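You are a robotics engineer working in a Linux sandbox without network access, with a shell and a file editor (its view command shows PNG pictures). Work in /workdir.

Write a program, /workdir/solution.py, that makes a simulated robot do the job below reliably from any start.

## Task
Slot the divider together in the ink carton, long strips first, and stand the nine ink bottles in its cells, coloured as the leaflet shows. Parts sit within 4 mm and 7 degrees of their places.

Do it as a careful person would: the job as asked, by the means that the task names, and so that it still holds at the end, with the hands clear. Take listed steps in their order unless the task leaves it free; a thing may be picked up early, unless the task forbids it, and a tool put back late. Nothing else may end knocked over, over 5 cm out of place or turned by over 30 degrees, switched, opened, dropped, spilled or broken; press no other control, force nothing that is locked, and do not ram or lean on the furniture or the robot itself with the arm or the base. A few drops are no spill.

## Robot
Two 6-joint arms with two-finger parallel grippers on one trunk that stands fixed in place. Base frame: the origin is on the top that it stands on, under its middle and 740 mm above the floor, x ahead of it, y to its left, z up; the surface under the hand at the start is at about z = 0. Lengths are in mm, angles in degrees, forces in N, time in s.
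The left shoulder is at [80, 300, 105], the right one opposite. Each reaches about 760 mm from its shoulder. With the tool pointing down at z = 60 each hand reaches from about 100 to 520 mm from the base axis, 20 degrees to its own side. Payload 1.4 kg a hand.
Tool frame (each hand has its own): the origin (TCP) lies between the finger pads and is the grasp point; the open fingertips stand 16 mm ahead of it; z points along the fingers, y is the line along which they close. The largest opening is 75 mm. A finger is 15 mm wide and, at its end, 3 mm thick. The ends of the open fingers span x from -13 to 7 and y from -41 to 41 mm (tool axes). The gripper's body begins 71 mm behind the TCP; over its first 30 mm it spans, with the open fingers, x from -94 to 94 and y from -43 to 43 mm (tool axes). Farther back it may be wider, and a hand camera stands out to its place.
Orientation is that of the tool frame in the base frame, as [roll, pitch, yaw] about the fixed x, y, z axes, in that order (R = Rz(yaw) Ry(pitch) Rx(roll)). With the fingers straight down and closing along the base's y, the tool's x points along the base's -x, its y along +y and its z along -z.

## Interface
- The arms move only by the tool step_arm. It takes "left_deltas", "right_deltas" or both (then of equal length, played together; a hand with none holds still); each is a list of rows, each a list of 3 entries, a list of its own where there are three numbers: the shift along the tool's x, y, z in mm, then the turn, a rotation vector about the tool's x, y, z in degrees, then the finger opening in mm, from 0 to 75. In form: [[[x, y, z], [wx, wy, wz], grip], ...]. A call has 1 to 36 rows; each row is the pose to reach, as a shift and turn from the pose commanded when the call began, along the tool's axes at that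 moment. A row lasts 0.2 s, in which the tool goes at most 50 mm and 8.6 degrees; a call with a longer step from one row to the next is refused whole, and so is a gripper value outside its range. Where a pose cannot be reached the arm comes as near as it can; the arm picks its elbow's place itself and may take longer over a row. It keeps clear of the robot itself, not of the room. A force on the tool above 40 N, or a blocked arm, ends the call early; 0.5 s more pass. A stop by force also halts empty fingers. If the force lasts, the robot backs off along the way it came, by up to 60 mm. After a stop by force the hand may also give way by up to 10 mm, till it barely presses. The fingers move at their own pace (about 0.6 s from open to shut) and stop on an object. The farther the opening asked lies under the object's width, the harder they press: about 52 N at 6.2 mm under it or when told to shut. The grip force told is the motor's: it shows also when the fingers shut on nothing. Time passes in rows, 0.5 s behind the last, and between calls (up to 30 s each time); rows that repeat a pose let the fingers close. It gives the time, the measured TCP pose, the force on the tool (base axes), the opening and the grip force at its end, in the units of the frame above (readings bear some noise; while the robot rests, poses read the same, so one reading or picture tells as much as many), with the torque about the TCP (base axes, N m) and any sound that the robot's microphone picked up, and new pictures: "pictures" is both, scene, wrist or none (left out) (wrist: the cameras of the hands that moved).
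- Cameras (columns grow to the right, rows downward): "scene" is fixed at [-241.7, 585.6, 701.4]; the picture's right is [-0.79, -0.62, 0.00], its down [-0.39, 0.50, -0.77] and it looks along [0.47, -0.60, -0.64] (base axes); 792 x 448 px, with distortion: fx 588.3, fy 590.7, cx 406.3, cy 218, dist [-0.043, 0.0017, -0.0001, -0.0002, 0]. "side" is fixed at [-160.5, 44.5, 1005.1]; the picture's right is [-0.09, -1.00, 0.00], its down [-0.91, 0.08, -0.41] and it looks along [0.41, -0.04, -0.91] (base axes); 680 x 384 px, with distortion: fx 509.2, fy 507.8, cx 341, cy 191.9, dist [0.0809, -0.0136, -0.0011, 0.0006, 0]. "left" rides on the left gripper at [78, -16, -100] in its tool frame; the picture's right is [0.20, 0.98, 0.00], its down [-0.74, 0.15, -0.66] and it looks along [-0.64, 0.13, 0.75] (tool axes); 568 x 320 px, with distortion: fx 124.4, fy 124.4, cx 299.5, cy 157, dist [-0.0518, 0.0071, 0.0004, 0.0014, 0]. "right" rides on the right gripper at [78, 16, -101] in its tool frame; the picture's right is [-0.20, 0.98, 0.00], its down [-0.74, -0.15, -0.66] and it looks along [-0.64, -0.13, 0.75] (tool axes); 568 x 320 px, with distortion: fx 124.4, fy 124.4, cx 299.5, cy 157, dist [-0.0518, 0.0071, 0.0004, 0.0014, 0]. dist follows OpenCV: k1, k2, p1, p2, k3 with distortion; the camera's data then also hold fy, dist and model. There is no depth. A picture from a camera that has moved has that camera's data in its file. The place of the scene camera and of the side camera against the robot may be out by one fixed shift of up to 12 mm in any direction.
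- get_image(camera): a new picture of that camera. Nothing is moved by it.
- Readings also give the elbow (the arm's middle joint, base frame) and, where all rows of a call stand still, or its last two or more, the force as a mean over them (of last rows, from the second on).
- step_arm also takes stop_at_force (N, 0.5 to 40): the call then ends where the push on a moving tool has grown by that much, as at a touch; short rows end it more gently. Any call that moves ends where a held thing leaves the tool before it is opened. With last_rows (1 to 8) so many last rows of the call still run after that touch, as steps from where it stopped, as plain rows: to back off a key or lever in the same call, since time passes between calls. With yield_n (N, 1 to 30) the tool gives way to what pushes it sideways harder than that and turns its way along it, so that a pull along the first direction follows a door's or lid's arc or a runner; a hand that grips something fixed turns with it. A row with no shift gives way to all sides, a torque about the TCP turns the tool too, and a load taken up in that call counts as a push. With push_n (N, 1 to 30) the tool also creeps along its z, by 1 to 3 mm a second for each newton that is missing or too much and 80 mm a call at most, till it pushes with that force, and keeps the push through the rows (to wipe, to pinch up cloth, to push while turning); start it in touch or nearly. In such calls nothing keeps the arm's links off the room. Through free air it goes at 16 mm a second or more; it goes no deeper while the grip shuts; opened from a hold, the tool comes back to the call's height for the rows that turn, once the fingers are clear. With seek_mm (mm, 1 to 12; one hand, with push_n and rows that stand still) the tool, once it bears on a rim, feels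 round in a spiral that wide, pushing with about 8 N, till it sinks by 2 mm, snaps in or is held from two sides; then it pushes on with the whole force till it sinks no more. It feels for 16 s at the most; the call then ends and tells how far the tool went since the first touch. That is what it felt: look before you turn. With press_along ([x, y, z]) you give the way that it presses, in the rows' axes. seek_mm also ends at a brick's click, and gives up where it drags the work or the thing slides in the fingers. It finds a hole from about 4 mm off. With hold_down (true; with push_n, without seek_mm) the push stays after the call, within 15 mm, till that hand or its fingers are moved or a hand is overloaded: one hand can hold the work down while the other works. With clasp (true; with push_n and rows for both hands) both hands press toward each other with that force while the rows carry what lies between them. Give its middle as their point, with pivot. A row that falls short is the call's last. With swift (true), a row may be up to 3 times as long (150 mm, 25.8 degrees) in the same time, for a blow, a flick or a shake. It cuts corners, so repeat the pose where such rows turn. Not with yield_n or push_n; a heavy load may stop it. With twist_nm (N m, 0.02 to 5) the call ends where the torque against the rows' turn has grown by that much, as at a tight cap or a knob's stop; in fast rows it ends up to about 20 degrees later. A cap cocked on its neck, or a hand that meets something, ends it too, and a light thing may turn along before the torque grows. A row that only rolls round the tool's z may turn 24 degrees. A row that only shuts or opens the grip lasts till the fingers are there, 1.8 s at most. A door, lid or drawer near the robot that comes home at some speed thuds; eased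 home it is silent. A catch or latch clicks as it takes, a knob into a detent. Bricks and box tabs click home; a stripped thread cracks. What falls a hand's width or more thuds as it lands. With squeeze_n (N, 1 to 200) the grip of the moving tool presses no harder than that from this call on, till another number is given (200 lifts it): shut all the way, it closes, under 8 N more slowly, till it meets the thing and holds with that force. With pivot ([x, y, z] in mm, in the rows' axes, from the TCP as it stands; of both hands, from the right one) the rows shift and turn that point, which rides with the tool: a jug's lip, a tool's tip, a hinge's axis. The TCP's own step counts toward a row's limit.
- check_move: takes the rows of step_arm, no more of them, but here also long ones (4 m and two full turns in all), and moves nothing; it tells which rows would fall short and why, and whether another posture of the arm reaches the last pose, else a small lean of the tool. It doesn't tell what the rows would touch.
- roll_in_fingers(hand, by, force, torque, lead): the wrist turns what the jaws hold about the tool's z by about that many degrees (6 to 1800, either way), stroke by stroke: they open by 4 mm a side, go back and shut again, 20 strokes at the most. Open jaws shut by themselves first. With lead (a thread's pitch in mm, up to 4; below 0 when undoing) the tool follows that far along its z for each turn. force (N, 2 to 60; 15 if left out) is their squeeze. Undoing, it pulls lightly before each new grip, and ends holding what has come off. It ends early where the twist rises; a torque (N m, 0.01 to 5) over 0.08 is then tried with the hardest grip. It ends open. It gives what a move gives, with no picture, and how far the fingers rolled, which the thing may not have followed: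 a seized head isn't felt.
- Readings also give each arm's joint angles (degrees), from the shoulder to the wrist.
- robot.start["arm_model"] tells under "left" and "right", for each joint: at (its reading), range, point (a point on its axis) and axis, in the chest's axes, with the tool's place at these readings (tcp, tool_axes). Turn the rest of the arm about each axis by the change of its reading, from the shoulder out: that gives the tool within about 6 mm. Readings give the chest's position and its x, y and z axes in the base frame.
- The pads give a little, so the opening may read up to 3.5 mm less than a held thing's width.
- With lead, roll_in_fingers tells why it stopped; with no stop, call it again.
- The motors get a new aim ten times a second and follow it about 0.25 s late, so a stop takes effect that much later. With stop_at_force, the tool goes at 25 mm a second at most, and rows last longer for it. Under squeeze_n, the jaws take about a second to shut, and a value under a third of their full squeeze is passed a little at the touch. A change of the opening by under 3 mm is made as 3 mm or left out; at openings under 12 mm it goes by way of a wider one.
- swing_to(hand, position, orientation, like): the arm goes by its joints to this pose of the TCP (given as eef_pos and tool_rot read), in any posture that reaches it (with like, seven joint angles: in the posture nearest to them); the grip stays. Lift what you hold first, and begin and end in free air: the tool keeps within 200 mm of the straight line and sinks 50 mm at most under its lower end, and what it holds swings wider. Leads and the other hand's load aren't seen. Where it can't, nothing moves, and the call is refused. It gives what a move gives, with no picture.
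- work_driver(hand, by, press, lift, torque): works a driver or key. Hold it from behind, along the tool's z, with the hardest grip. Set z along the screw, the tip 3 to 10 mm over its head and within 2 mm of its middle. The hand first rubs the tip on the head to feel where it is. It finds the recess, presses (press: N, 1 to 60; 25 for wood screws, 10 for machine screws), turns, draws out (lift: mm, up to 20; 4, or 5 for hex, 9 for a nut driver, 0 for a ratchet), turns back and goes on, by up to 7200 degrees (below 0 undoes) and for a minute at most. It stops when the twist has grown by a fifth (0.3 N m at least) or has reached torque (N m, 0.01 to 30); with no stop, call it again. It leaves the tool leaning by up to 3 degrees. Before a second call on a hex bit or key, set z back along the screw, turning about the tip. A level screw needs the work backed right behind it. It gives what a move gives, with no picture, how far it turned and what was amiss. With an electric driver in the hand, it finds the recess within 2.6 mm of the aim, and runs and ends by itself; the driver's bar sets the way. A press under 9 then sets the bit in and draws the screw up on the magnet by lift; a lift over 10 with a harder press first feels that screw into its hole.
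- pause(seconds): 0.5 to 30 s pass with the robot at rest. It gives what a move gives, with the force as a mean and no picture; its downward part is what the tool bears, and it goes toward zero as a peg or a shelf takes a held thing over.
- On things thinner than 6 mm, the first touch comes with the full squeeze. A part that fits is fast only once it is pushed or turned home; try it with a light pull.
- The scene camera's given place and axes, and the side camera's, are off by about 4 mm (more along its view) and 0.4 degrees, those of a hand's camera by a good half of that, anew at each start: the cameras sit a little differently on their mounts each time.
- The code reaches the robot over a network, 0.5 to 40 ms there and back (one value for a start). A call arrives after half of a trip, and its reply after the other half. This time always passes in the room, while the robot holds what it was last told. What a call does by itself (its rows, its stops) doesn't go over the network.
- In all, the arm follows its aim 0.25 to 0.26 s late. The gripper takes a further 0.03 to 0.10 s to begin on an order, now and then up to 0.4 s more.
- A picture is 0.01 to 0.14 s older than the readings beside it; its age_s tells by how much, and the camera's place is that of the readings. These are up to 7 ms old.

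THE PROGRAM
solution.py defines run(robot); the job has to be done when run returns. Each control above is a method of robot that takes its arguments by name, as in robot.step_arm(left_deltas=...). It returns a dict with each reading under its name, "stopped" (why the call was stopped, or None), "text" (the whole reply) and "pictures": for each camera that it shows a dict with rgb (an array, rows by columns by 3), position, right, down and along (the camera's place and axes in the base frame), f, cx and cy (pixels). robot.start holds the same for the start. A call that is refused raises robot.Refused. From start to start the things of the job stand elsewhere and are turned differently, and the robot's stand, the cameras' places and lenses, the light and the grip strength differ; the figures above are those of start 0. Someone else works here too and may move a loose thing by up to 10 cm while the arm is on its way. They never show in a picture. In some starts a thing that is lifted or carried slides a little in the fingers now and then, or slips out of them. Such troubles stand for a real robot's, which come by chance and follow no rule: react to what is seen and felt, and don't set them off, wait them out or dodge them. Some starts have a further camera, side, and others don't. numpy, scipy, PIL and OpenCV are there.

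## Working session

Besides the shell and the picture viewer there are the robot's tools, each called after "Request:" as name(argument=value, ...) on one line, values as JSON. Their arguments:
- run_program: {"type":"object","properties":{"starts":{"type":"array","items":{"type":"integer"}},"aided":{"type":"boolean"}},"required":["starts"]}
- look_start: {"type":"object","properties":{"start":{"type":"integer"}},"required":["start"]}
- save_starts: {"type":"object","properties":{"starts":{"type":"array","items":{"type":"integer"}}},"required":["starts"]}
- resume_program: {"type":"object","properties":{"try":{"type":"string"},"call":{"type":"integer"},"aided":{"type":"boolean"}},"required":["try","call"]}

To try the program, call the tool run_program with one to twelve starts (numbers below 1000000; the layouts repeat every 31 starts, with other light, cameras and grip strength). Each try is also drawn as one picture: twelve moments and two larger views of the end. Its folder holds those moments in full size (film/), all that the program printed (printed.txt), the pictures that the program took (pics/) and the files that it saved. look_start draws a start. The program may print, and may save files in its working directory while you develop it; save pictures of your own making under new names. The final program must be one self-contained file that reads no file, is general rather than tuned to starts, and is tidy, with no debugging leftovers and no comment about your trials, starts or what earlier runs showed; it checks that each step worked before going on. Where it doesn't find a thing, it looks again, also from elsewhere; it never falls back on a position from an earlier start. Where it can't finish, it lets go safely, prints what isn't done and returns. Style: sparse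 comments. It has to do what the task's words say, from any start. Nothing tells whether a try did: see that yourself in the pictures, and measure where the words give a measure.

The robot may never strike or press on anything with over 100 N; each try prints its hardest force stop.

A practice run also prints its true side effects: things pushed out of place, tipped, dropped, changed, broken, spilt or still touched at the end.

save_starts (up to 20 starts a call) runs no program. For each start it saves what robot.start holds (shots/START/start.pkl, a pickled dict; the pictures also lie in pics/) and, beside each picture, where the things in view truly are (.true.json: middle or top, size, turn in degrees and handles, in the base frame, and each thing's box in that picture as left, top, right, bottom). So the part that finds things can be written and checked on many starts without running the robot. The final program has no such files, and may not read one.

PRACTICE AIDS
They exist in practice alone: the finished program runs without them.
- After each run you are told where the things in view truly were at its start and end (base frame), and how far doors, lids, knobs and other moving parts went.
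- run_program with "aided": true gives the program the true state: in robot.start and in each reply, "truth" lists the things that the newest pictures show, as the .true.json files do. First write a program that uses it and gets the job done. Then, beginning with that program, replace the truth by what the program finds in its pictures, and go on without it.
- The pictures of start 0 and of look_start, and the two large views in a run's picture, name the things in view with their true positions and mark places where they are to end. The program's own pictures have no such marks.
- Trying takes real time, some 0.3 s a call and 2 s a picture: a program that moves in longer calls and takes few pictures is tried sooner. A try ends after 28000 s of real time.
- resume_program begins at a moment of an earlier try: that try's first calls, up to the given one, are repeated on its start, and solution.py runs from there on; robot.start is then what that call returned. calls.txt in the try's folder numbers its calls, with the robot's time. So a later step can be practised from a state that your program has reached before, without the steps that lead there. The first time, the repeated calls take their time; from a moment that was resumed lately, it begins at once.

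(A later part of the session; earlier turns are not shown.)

View /tmp/m.png

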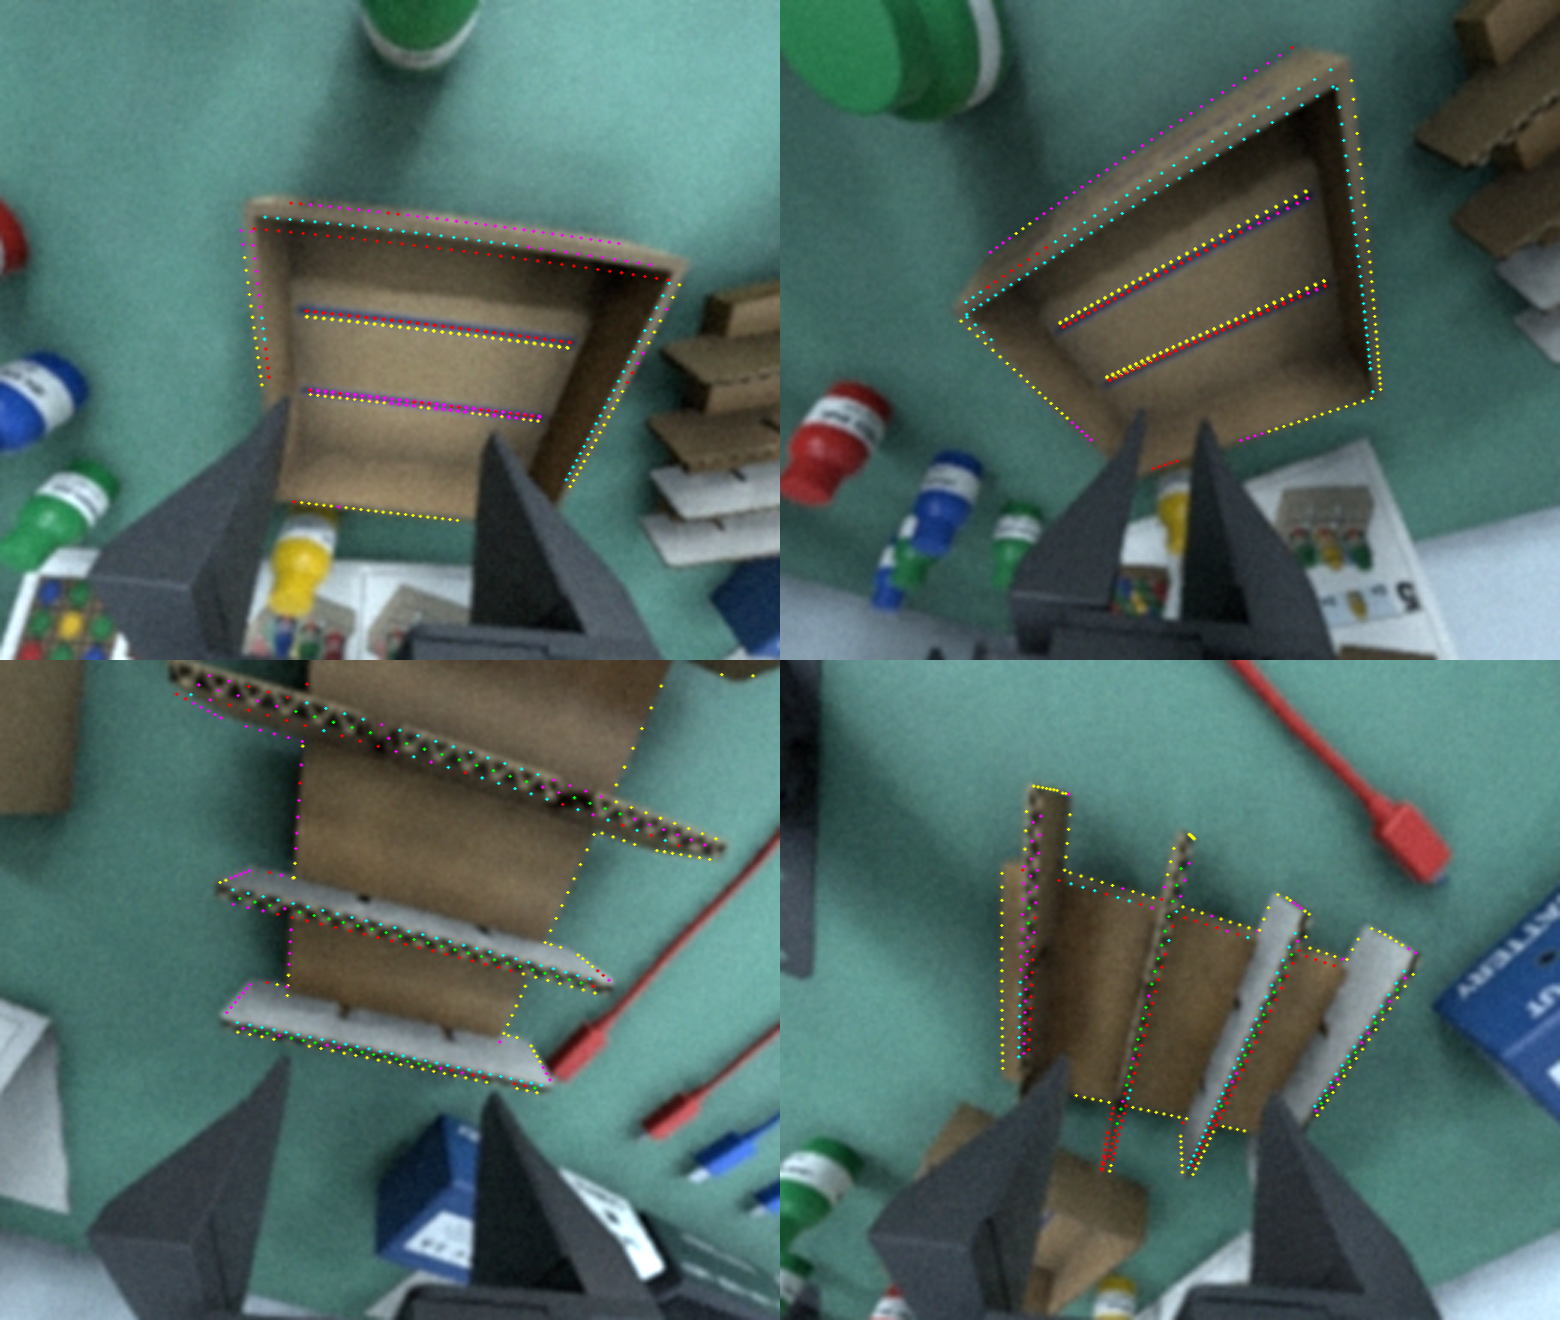

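```bash
cd /workdir/dev; ls -la . src; cat src/01_geom.py src/02_models.py
```

```text
.:
total 42840
drwxr-xr-x 4 agent agent     4096 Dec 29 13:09 .
drwxr-xr-x 7 agent agent     4096 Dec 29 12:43 ..
-rw-r--r-- 1 agent agent 43809391 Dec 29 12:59 D.pkl
drwxr-xr-x 2 agent agent     4096 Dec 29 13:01 __pycache__
-rw-r--r-- 1 agent agent      334 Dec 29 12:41 common.py
-rw-r--r-- 1 agent agent     1574 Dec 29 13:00 exp.py
-rw-r--r-- 1 agent agent     1608 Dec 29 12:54 kin.py
-rw-r--r-- 1 agent agent     1605 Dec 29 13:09 lib.py
-rw-r--r-- 1 agent agent      390 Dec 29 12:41 mont.py
-rw-r--r-- 1 agent agent      830 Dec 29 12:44 show.py
drwxr-xr-x 2 agent agent     4096 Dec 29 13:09 src
-rw-r--r-- 1 agent agent      760 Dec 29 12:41 sum2.py
-rw-r--r-- 1 agent agent      681 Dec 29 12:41 tools_summary.py
-rw-r--r-- 1 agent agent     3208 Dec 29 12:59 vis0.py
-rw-r--r-- 1 agent agent     1056 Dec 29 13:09 z.py

src:
total 36
drwxr-xr-x 2 agent agent  4096 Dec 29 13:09 .
drwxr-xr-x 4 agent agent  4096 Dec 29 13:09 ..
-rw-r--r-- 1 agent agent  3791 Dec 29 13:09 01_geom.py
-rw-r--r-- 1 agent agent  5196 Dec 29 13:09 02_models.py
-rw-r--r-- 1 agent agent 13704 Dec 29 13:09 03_vision.py
"""Builds the divider in the ink carton and stands the nine bottles in it as the leaflet shows.

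The fixed cameras give rough places. Every grasp and every insertion is then steered by fitting
models of the parts to the hand camera's picture. Units are mm and radians.
"""
import itertools
from collections import Counter, namedtuple

import cv2
import numpy as np
from scipy.ndimage import maximum_filter
from scipy.spatial import ConvexHull
from scipy.spatial.transform import Rotation

DEG = np.pi / 180
EX, EY, EZ = np.eye(3)

CARTON = np.array([163.0, 145.0, 50.0])
CARD = 4.0
CELL_PITCH = np.array([53.0, 47.0])
STRIP_LENGTH = {"long": 153.0, "short": 135.0}
STRIP_HEIGHT = 42.0
STAND = np.array([100.0, 170.0, 22.0])
STAND_SLOTS = [("long", -66.0), ("long", -22.0), ("short", 22.0), ("short", 66.0)]
SLOT_FLOOR = 12.0
BOTTLE_RADIUS, BOTTLE_HEIGHT, CAP_RADIUS = 20.0, 79.0, 14.0
LABEL = (17.5, 40.5)
SHEET = np.array([420.0, 297.0])
SHEET_LEAN = 27 * DEG
INKS = ("red", "green", "blue", "yellow")


class Failed(Exception):
    """A step did not work."""


# ---------------------------------------------------------------- geometry

def rotation(vector):
    return cv2.Rodrigues(np.asarray(vector, float))[0]


def rotvec(matrix):
    return Rotation.from_matrix(matrix).as_rotvec()


def pose(shift=(0, 0, 0), turn=(0, 0, 0)):
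    out = np.eye(4)
    out[:3, :3], out[:3, 3] = rotation(turn), shift
    return out


def on_table(x, y, yaw=0.0):
    return pose((x, y, 0), (0, 0, yaw))


def nudged(frame, twist):
    return frame @ pose(twist[:3], twist[3:])


def between(frame, other):
    """The shift and turn, in the first frame's axes, that lead to the other frame."""
    step = inverse(frame) @ other
    return np.r_[step[:3, 3], rotvec(step[:3, :3])]


def inverse(frame):
    out = np.eye(4)
    out[:3, :3] = frame[:3, :3].T
    out[:3, 3] = -frame[:3, :3].T @ frame[:3, 3]
    return out


def apply(frame, points):
    return np.asarray(points) @ frame[:3, :3].T + frame[:3, 3]


def unit(vectors):
    return vectors / np.maximum(np.linalg.norm(vectors, axis=-1, keepdims=True), 1e-9)


def yaw_of(frame):
    return np.arctan2(frame[1, 0], frame[0, 0])


def wrapped(angle, period=2 * np.pi):
    return (angle + period / 2) % period - period / 2


def grid(*axes):
    return np.stack(np.meshgrid(*axes, indexing="ij"), -1).reshape(-1, len(axes))


# A convex solid is a set of planes (n, d) with n.p + d <= 0 inside.
Solid = namedtuple("Solid", "planes hue")


def hull(points, hue="pale"):
    planes = ConvexHull(np.asarray(points, float)).equations
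    return Solid(planes[np.unique(planes.round(5), axis=0, return_index=True)[1]], hue)


def box(low, high, hue="card"):
    normals = np.vstack([np.eye(3), -np.eye(3)])
    return Solid(np.c_[normals, np.r_[-np.asarray(high, float), low]], hue)


def placed(solids, frame, grow=0.0):
    back = inverse(frame)
    return [Solid(s.planes @ back - [0, 0, 0, grow], s.hue) for s in solids]


def cast(eye, rays, solids):
    """First hit of each ray: its length in rays, the solid (-1 for none) and that solid's face."""
    shape, rays = rays.shape[:-1], rays.reshape(-1, 3)
    length, which, face = np.full(len(rays), np.inf), np.full(len(rays), -1), np.full(len(rays), -1)
    for i, solid in enumerate(solids):
        slope = rays @ solid.planes[:, :3].T
        slope[slope == 0] = 1e-12
        cross = -(solid.planes[:, :3] @ eye + solid.planes[:, 3]) / slope
        entries = np.where(slope < 0, cross, -np.inf)
        enter = entries.max(1)
        hit = (enter < np.where(slope > 0, cross, np.inf).min(1)) & (enter > 0) & (enter < length)
        length[hit], which[hit], face[hit] = enter[hit], i, entries.argmax(1)[hit]
    return length.reshape(shape), which.reshape(shape), face.reshape(shape)


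# ---------------------------------------------------------------- models of the things

OUTLINE, CREASE, FLUTES = range(3)
Edges = namedtuple("Edges", "points tangents spans kinds owners")


class Model:
    """Solids, and the lines on them that show in a picture."""

    def __init__(self):
        self.solids, self.lines = [], []

    def add_box(self, low, high, hue="card", axes=(), frame=np.eye(4), trim=3.0):
        low, high = np.array(low, float), np.array(high, float)
        self.solids += placed([box(low, high, hue)], frame)
        for axis in axes:
            for corner in itertools.product(*[(low[k],) if k == axis else (low[k], high[k]) for k in range(3)]):
                end = np.array(corner)
                end[axis] = high[axis]
                self.add_line(apply(frame, corner), apply(frame, end), OUTLINE, trim)

    def add_line(self, start, end, kind, trim):
        length = np.linalg.norm(end - start)
        trim = min(trim, length / 2)
        count = int((length - 2 * trim) / 4.5) + 1
        for along in np.linspace(trim, length - trim, count):
            tangent = (end - start) / length
            self.lines.append((start + along * tangent, tangent, trim, kind, len(self.solids) - 1))

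    def add_strip(self, size, frame):
        half = np.array([STRIP_LENGTH[size], CARD, STRIP_HEIGHT]) / 2
        self.add_box(-half, half, "card" if size == "long" else "pale", (0, 2), frame, trim=6.0)
        self.add_line(apply(frame, half * [-1, 0, 1]), apply(frame, half * [1, 0, 1]), FLUTES, 8.0)

    def edges(self, eye):
        return Edges(*map(np.array, zip(*self.lines)))


def carton_model(strips=()):
    """The carton with the given (size, frame) strips in it; x is its long way."""
    model = Model()
    x, y, z = CARTON * [0.5, 0.5, 1]
    for side in (-1, 1):
        near, far = sorted([side * (y - CARD), side * y])
        model.add_box((-x, near, 0), (x, far, z), axes=(0,), trim=5.0)
        near, far = sorted([side * (x - CARD), side * x])
        model.add_box((near, -y, 0), (far, y, z), axes=(1,), trim=5.0)
        line = side * CELL_PITCH[1] / 2
        model.add_box((6 - x, line - 1.5, CARD - 1), (x - 6, line + 1.5, CARD + 0.1), "line", (0,), trim=5.0)
    model.add_box((1 - x, 1 - y, 0), (x - 1, y - 1, CARD))
    for size, frame in strips:
        model.add_strip(size, frame)
    return model


def slot_frame(slot):
    return pose((0, STAND_SLOTS[slot][1], SLOT_FLOOR + STRIP_HEIGHT / 2))


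def stand_model(slots):
    model = Model()
    model.add_box(STAND * [-0.5, -0.5, 0], STAND * [0.5, 0.5, 1], axes=(0, 1))
    for slot in slots:
        model.add_strip(STAND_SLOTS[slot][0], slot_frame(slot))
    return model


def strip_model(size):
    model = Model()
    model.add_strip(size, np.eye(4))
    return model


def ring(radius, z, count=16):
    angles = np.arange(count) * 2 * np.pi / count
    return np.c_[radius * np.cos(angles), radius * np.sin(angles), np.full(count, z)]


class BottleModel:
    """An ink bottle; its origin is the middle of its foot."""

    SHOULDER = [(20.0, 44.0), (19.3, 49.5), (17.3, 55.0), (14.0, 60.0)]

    def __init__(self, ink):
        r = BOTTLE_RADIUS
        self.solids = [hull(np.vstack([ring(*step) for step in steps]), hue) for steps, hue in [
            ([(r, 0), (r, LABEL[0])], ink),
            ([(r, LABEL[0]), (r, LABEL[1])], "pale"),
            ([(r, LABEL[1])] + self.SHOULDER, ink),
            ([(CAP_RADIUS, 60), (CAP_RADIUS, BOTTLE_HEIGHT)], ink)]]

    def edges(self, eye):
        lines = []
        facing = np.arctan2(eye[1], eye[0])
        for radius, z, owner, reach in [(BOTTLE_RADIUS, 0, 0, 75), (BOTTLE_RADIUS, LABEL[0], 0, 66),
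                                        (BOTTLE_RADIUS, LABEL[1], 2, 75), (CAP_RADIUS, BOTTLE_HEIGHT, 3, 180)]:
            for a in facing + np.linspace(-reach, reach, 15) * DEG:
                out = np.array([np.cos(a), np.sin(a), 0])
                lines.append((radius * out + z * EZ, np.cross(EZ, out), 1.5, OUTLINE, owner))
        profile = [(BOTTLE_RADIUS, z, 0.0, 0) for z in (3, 7, 11, 15)]
        profile += [(CAP_RADIUS, z, 0.0, 3) for z in (65, 69, 73, 77)]
        profile += [(BOTTLE_RADIUS, 42.5, 0.0, 2), (19.8, 46.5, 0.12, 2), (19.3, 49.5, 0.24, 2), (18.5, 52, 0.36, 2)]
        for radius, z, slope, owner in profile:
            cosine = (radius - slope * (eye[2] - z)) / max(np.hypot(eye[0], eye[1]), 1.0)
            if abs(cosine) < 0.9:
                for a in facing + np.array([-1, 1]) * np.arccos(cosine):
                    out = np.array([np.cos(a), np.sin(a), 0])
                    lines.append((radius * out + z * EZ, unit(EZ - slope * out), 1.5, OUTLINE, owner))
        return Edges(*map(np.array, zip(*lines)))


def hand_solids(opening):
    """Fingers and gripper body in the tool frame."""
    finger = np.array([(x, y, z) for x, z, thick in [(7, 16, 3), (-5, 16, 3), (7, -55, 24), (7, -70, 24),
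                                                      (-90, -55, 24), (-90, -70, 24)] for y in (0, thick)], float)
    fingers = [hull((finger + [0, opening / 2, 0]) * [1, side, 1]) for side in (-1, 1)]
    return fingers + [box((-95, -43, -90), (8, 43, -64), "pale")]
```

```bash
cd /workdir/dev; cat src/03_vision.py; cat lib.py; cat z.py
```

```text
# ---------------------------------------------------------------- vision

# Hues as log(R/G) and log(B/G).
HUES = {"table": (-0.38, -0.10), "card": (0.14, -0.26), "pale": (-0.03, 0.0), "line": (-0.5, 0.6),
        "red": (1.2, 0.0), "green": (-0.95, -0.47), "blue": (-0.62, 0.68), "yellow": (0.14, -1.4)}
Fit = namedtuple("Fit", "frame information support count")


class View:
    """One picture with its lens, its given place and how well each pixel matches each hue."""

    def __init__(self, picture):
        self.rgb = np.asarray(picture["rgb"], np.float32)
        self.focal = np.array([picture["f"], picture.get("fy", picture["f"])])
        self.centre = np.array([picture["cx"], picture["cy"]])
        self.dist = np.asarray(picture.get("dist", np.zeros(5)), float)
        self.frame = np.eye(4)
        axes = np.array([picture["right"], picture["down"], picture["along"]]).T
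        self.frame[:3, :3], self.frame[:3, 3] = Rotation.from_matrix(axes).as_matrix(), picture["position"]
        self.in_front = []
        self._maps = {}
        logs = np.log(cv2.GaussianBlur(self.rgb, (0, 0), 0.8) + 4)
        chroma = logs[..., [0, 2]] - logs[..., [1]]
        table = np.linalg.norm(chroma - HUES["table"], axis=-1) < 0.17
        self.cast, self.level = np.zeros(2), np.median(logs)
        if table.mean() > 0.03:
            self.cast, self.level = np.median(chroma[table], 0) - HUES["table"], np.median(logs[table])
        self.chroma, self.light = (chroma - self.cast).astype(np.float32), logs.mean(-1)

    def colour(self, hue):
        a, b = HUES[hue] + self.cast
        return unit(np.exp([a, 0, b]))

    def match(self, hue):
        if hue not in self._maps:
            self._maps[hue] = np.clip(self._match(hue), 0, 1).astype(np.float32)
        return self._maps[hue]

    def _match(self, hue):
        a, b = self.chroma[..., 0], self.chroma[..., 1]
        if hue == "line":
            return (b - a + 0.3) / 0.4
        if hue == "paper":
            return self.match("pale") * np.clip((self.light - self.level) / 0.35, 0, 1)
        if hue == "print":
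            return 1 - self.match("paper") - self.match("table")
        if hue == "ink":
            return np.max([self.match(ink) for ink in INKS], 0)
        aim = np.array(HUES[hue])
        if hue in INKS:
            base = np.array(HUES["table" if hue == "green" else "card" if hue == "yellow" else "pale"])
            way = aim - base
            along = ((a - base[0]) * way[0] + (b - base[1]) * way[1]) / (way @ way)
            across = abs((a - base[0]) * way[1] - (b - base[1]) * way[0]) / (way @ way)
            return np.clip((along - 0.25) / 0.3, 0, 1) * np.clip(2 - across / np.maximum(0.28 * along, 0.01), 0, 1)
        if hue == "card":
            a, b = a - np.clip(a - aim[0], 0, 0.15), b - np.clip(b - aim[1], -0.25, 0)
        return 1.7 - np.hypot(a - aim[0], b - aim[1]) / 0.13

    def project(self, points):
        """Pixels of points given in the camera's frame; far off for those that it cannot see."""
        depth = points[..., 2]
        x, y = points[..., 0] / np.maximum(depth, 1e-3), points[..., 1] / np.maximum(depth, 1e-3)
        k1, k2, p1, p2, k3 = self.dist
        limit = 1.5 * np.sum((np.array(self.rgb.shape[1::-1]) * 0.6 / self.focal) ** 2)
        r = np.minimum(x * x + y * y, limit)
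        gain = 1 + r * (k1 + r * (k2 + r * k3))
        pixels = np.stack([x * gain + 2 * p1 * x * y + p2 * (r + 2 * x * x),
                           y * gain + p1 * (r + 2 * y * y) + 2 * p2 * x * y], -1) * self.focal + self.centre
        return np.where((r < limit)[..., None], pixels, -1e4)

    def inside(self, pixels, margin=0):
        height, width = self.rgb.shape[:2]
        return ((pixels >= margin) & (pixels <= np.array([width, height]) - 1 - margin)).all(-1)

    def read(self, image, pixels):
        flat = pixels.reshape(-1, 2).astype(np.float32)
        padded = np.zeros((-(-len(flat) // 1024) * 1024 + 1024, 2), np.float32)
        padded[:len(flat)] = flat
        out = cv2.remap(image, padded.reshape(-1, 1024, 2), None, cv2.INTER_LINEAR)
        return out.reshape((-1,) + image.shape[2:])[:len(flat)].reshape(pixels.shape[:-1] + image.shape[2:])

    def visible(self, points):
        """Whether points in the camera's frame are in the picture and clear of known things in front."""
        return self.inside(self.project(points), 1) & (cast(np.zeros(3), points, self.in_front)[0] > 1)


def swatches(model, eye, fineness=18):
    """Points on and just round a model as the eye sees it, grouped by the hue that they should show."""
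    anchors = model.edges(eye).points
    middle = (anchors.min(0) + anchors.max(0)) / 2
    radius = np.linalg.norm(anchors - middle, axis=1).max() * 1.15 + 10
    forward = unit(middle - eye)
    across = unit(np.cross(forward, [0.6, 0.8, 0.0] if abs(forward[2]) > 0.9 else EZ))
    steps = grid(*[np.linspace(-radius, radius, 2 * fineness)] * 2)
    rays = middle - eye + steps[:, :1] * across + steps[:, 1:] * np.cross(forward, across)
    length, which, _ = cast(eye, rays, model.solids)
    halo = cast(eye, rays, placed(model.solids, np.eye(4), 10.0))[0]
    rim = (which < 0) & np.isfinite(halo)
    groups = {"table": eye + rays[rim] * halo[rim, None]}
    hues = np.array([s.hue for s in model.solids] + [""])[which]
    for hue in sorted(set(hues) - {"", "line"}):
        groups[hue] = eye + rays[hues == hue] * length[hues == hue, None]
    stripes = anchors[np.array([s.hue == "line" for s in model.solids])[model.edges(eye).owners]]
    stripes = stripes[cast(eye, stripes - eye, model.solids)[0] > 0.995]
    if len(stripes) > 20:
        groups["line"] = stripes[::2]
    return groups


def scores(view, groups, frame, shifts):
    """Mean match of the groups for each shift along the table; hidden points count as unsure."""
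    to_camera = inverse(view.frame)
    moves = (np.c_[shifts, np.zeros(len(shifts))] @ to_camera[:3, :3].T).astype(np.float32)
    total, weight = np.zeros(len(shifts)), 0.0
    for hue, points in groups.items():
        points = apply(to_camera @ frame, points).astype(np.float32)
        share = 0.4 if hue in ("line", "pale") else 1.0
        clear = cast(np.zeros(3), points, view.in_front)[0] > 1
        pixels = view.project(points[clear] + moves[:, None])
        match = np.where(view.inside(pixels), view.read(view.match(hue), pixels), 0.4)
        total += share * (match.sum(1) + 0.4 * np.sum(~clear)) / max(len(points), 1)
        weight += share
    return total / weight


def search(view, sample, frame, reach, swing, step=6.0):
    """Best place for a thing on the table near a guess; sample(eye) gives its swatches."""
    x, y, yaw, best = frame[0, 3], frame[1, 3], yaw_of(frame), 0.0
    turn = 10 * DEG
    for _ in range(3):
        count = np.ceil(np.broadcast_to(reach, 2) / step)
        shifts = grid(*[np.arange(-n, n + 1) * step for n in count])
        options = []
        for angle in yaw + np.arange(-round(swing / turn), round(swing / turn) + 1) * turn:
            trial = on_table(x, y, angle)
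            score = scores(view, sample(apply(inverse(trial), view.frame[:3, 3])), trial, shifts)
            options.append((score.max(), angle, *(shifts[score.argmax()] + [x, y])))
        best, yaw, x, y = max(options)
        reach, step, swing, turn = step * 1.2, step / 2.5, min(swing, turn * 0.8), turn / 2.5
    return on_table(x, y, yaw), best


def blobs(view, hue, z, size, least, most):
    """Places over the table, at height z, where a hue fills a patch of the given size."""
    xs, ys = np.arange(-120, 740, 5.0), np.arange(-860, 620, 5.0)
    points = np.c_[grid(xs, ys), np.full(len(xs) * len(ys), z)]
    plan = view.read(view.match(hue), view.project(apply(inverse(view.frame), points))).reshape(len(xs), len(ys))
    plan = cv2.GaussianBlur(plan, (0, 0), size / 15)
    peaks = np.flatnonzero((plan == maximum_filter(plan, int(size / 5) + 3)) & (plan > least))
    return points[peaks[np.argsort(-plan.flat[peaks])[:most]], :2]


def sort_edges(view, model, frame):
    """The model's edge points that show, each with its kind and its normal in the picture.

    An outline parts its owner's hue from another one, and its normal points away from the owner.
    """
    eye = inverse(frame)[:3, 3]
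    points, tangents, spans, kinds, owners = model.edges(eye)
    seen = apply(frame, points)
    pixels = view.project(seen)
    sideways = unit(np.cross(points - eye, tangents))
    along = view.project(apply(frame, points + tangents)) - pixels
    normals = unit(along)[:, ::-1] * [-1, 1]
    scale = np.sum((view.project(apply(frame, points + sideways)) - pixels) * normals, -1)
    scale = np.where(abs(scale) < 1e-3, 1e-3, scale)
    probes = points[:, None] + (sideways / scale[:, None])[:, None] * np.array([-2.2, -0.5, 0.5, 2.2])[:, None]
    _, which, face = cast(eye, probes - eye, model.solids)
    names = np.array([s.hue for s in model.solids] + [""])
    hues, own = names[owners], names[which] == names[owners][:, None]
    ids = which * 100 + face
    solid = (own[:, 0] == own[:, 1]) | (hues == "line"), (own[:, 2] == own[:, 3]) | (hues == "line")
    outline = (own[:, 1] != own[:, 2]) & solid[0] & solid[1]
    crease = own[:, 1] & own[:, 2] & (ids[:, 0] == ids[:, 1]) & (ids[:, 2] == ids[:, 3]) & (ids[:, 1] != ids[:, 2])
    keep = np.where(kinds == FLUTES, np.linalg.norm(along, axis=1) > 0.45, outline | crease)
    keep &= (cast(eye, points - eye, model.solids)[0] > 0.992) & view.visible(seen) & view.inside(pixels, 3)
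    kinds = np.where((kinds == OUTLINE) & ~outline, CREASE, kinds)
    normals = np.where(own[:, 2:3], -normals, normals)
    strides = unit(along) * np.clip(np.linalg.norm(along, axis=1) * spans, 1.0, 8.0)[:, None]
    return [a[keep] for a in (points, pixels, normals, strides, kinds, hues, abs(scale))]


def find_edges(view, pixels, normals, strides, kinds, hues, scales, reach):
    """How far along its normal each edge truly lies, in pixels, and the weight of that finding."""
    steps = np.arange(-reach - 5, reach + 5.01, 0.5)
    places = (pixels[:, None, None] + steps[:, None, None] * normals[:, None, None]
              + np.linspace(-1, 1, 9)[:, None] * strides[:, None, None])
    patch = view.read(view.rgb, places)
    response = np.zeros((len(pixels), len(steps)))

    def smoothed(values, sigma):
        kernel = np.exp(-0.5 * ((steps[:, None] - steps) / sigma) ** 2)
        return np.einsum("ts,ns...->nt...", kernel / kernel.sum(1, keepdims=True), values)

    slope = np.gradient(smoothed(patch.mean(2), 0.6), 0.5, axis=1) / np.exp(view.level)
    for hue in set(hues):
        rows = (hues == hue) & (kinds == OUTLINE)
        if not rows.any():
            continue
        match = view.read(view.match(hue), places[rows]).mean(2)
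        drop = np.clip(-np.gradient(smoothed(match, 1.0), 0.5, axis=1) * 3.5, 0, 1)
        plain = view.colour("card" if hue in ("line", "pale") else hue)
        change = np.linalg.norm(slope[rows] - (slope[rows] @ plain)[..., None] * plain, axis=-1) / 0.12
        response[rows] = drop if reach > 3 else change * np.clip(smoothed(drop, 1.5) * 5, 0, 1)
    if reach <= 3:
        response[kinds == CREASE] = abs(slope[kinds == CREASE].mean(-1)) / 0.12
    for row in np.flatnonzero(kinds == FLUTES):
        light = patch[row].mean(-1)
        ramp = np.linspace(-1, 1, 9)
        ripple = (light - light.mean(1, keepdims=True) - np.outer(light @ ramp / (ramp @ ramp), ramp)).std(1)
        energy = smoothed(ripple[None], max(scales[row] * 1.3, 1.0))[0] / np.exp(view.level)
        response[row] = (energy - np.percentile(energy, 25)) / 0.08
    window = np.exp(-0.5 * (steps / (1.5 * reach)) ** 2) * (abs(steps) <= reach)
    peak, rows = (response * window).argmax(1).clip(1, len(steps) - 2), np.arange(len(pixels))
    left, top, right = (response[rows, peak + k] for k in (-1, 0, 1))
    offsets = steps[peak] + 0.25 * np.clip((left - right) / np.minimum(left + right - 2 * top, -1e-6), -2, 2)
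    found = (top > 0.22) & (abs(steps[peak]) < reach)
    return offsets, np.clip(top, 0, 1) ** 2 * found * np.where(kinds == OUTLINE, 1.0, 0.6)


def fit(view, model, guess, spread, start=None, reaches=(7, 5, 3, 2, 1.5, 1.5)):
    """Refines a thing's frame, as the camera has it, by the edges in the picture.

    spread is the covariance of the guess, in the thing's axes.
    """
    prior, frame = np.linalg.inv(spread), guess if start is None else start
    information, support, count = np.zeros((6, 6)), 0.0, 0
    probe = np.diag([0.1] * 3 + [0.001] * 3)
    for reach in reaches:
        points, pixels, normals, strides, kinds, hues, scales = sort_edges(view, model, frame)
        if len(points) < 8:
            return Fit(frame, np.zeros((6, 6)), 0.0, 0)
        offsets, weights = find_edges(view, pixels, normals, strides, kinds, hues, scales, reach)
        slopes = np.stack([np.sum((view.project(apply(nudged(frame, d), points)) - pixels) * normals, -1) / d.sum()
                           for d in probe], -1)
        step, away = np.zeros(6), between(guess, frame)
        for tolerance in np.array([3, 2, 1.5, 1, 1, 1]) * max(reach / 5, 0.4):
            trust = weights / (1 + ((offsets - slopes @ step) / tolerance) ** 2) ** 2 / max(reach / 3, 0.5) ** 2
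            information = slopes.T @ (slopes * trust[:, None])
            step = np.linalg.solve(information + prior, slopes.T @ (trust * offsets) - prior @ away)
        frame = nudged(frame, step)
        good = (weights > 0) & (abs(offsets - slopes @ step) < 0.8)
        support, count = good[kinds != CREASE].mean() if (kinds != CREASE).any() else 0.0, int(good.sum())
    return Fit(frame, information, support, count)

import glob,sys
SRC='\n'.join(open(f).read().rstrip('\n')+'\n' for f in sorted(glob.glob('/workdir/dev/src/[0-9]*.py')))
open('/tmp/built.py','w').write(SRC)
exec(compile(SRC,'/tmp/built.py','exec'),globals())
np.set_printoptions(suppress=True,linewidth=200,precision=2)
def overlay(view,items,crop=(170,0,430,220),s=3,title=''):
    x0,y0,x1,y1=crop
    im=view.rgb[y0:y1,x0:x1,::-1]; im=np.clip(im*min(3,220/np.percentile(im,99.5)),0,255).astype(np.uint8)
    im=cv2.resize(im,None,fx=s,fy=s,interpolation=cv2.INTER_CUBIC)
    for model,frame in items:
        points,pixels,normals,strides,kinds,hues,scales=sort_edges(view,model,frame)
        if not len(points): continue
        o,w=find_edges(view,pixels,normals,strides,kinds,hues,scales,1.5)
        for u,k,oo,ww in zip(pixels,kinds,o,w):
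            c=(0,0,255) if ww==0 else (255,0,255) if abs(oo)>0.8 else [(0,255,255),(255,255,0),(0,255,0)][k]
            cv2.circle(im,(int(((u[0]-x0+.5)*s-.5)*16),int(((u[1]-y0+.5)*s-.5)*16)),16,c,-1,cv2.LINE_AA,4)
    cv2.putText(im,title,(3,14),0,0.5,(255,255,255),1)
    return im
def sheet(ims,n,path='/tmp/m.png'):
    ims=list(ims); H=max(i.shape[0] for i in ims);W=max(i.shape[1] for i in ims)
    ims=[np.pad(i,((0,H-i.shape[0]),(0,W-i.shape[1]),(0,0))) for i in ims]
    while len(ims)%n: ims.append(ims[0]*0)
    cv2.imwrite(path,np.vstack([np.hstack(ims[i:i+n]) for i in range(0,len(ims),n)]))
def pose_of(r,h):
    T=np.eye(4); T[:3,:3]=Rotation.from_euler('xyz',r[h+'_tool_rot'],degrees=True).as_matrix(); T[:3,3]=r[h+'_eef_pos']; return T
def show6(v): return np.r_[v[:3],np.degrees(v[3:])]
from lib import *
from kin import Kin
import pickle,time
log=pickle.load(open('../runs/006_start0/log.pkl','rb'))
K=Kin(log[0][2],'left'); W=on_table(249,81,-94*DEG); M=carton_model(); ims=[]
for tag,C,r in log[1:]:
    if tag not in('rnd','hyst','stand'): continue
    t=time.time()
    v=View(r['pictures']['left']); T=pose_of(r,'left'); X=inverse(T)@v.frame
    v.in_front=placed(hand_solids(r['left_grip_width']),inverse(X),3.0)
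    if tag=='stand': W=on_table(268,288,-73*DEG); M=stand_model(range(4))
    G,sc=search(v,lambda e:swatches(M,e),W,24,10*DEG); t1=time.time()
    f=fit(v,M,inverse(v.frame)@G,np.diag([15,15,8,.06,.06,.1])**2)
    Tt=W@inverse(f.frame)@inverse(X)
    q=K.ik(T,K.q(r,'left')); qc=K.ik(C,q); qt=K.ik(Tt,q)
    print(tag,'%.2f %.2f %d %.1f %.1f'%(sc,f.support,f.count,t1-t,time.time()-t1),Tt[:3,3]-T[:3,3],np.degrees(rotvec(Tt[:3,:3]@T[:3,:3].T)),np.sign(qc-q).astype(int),show6(np.sqrt(np.diag(np.linalg.inv(f.information+1e-6*np.eye(6))))))
    ims.append(overlay(v,[(M,f.frame)]))
sheet([ims[0],ims[9],ims[-7],ims[-3]],2)
```

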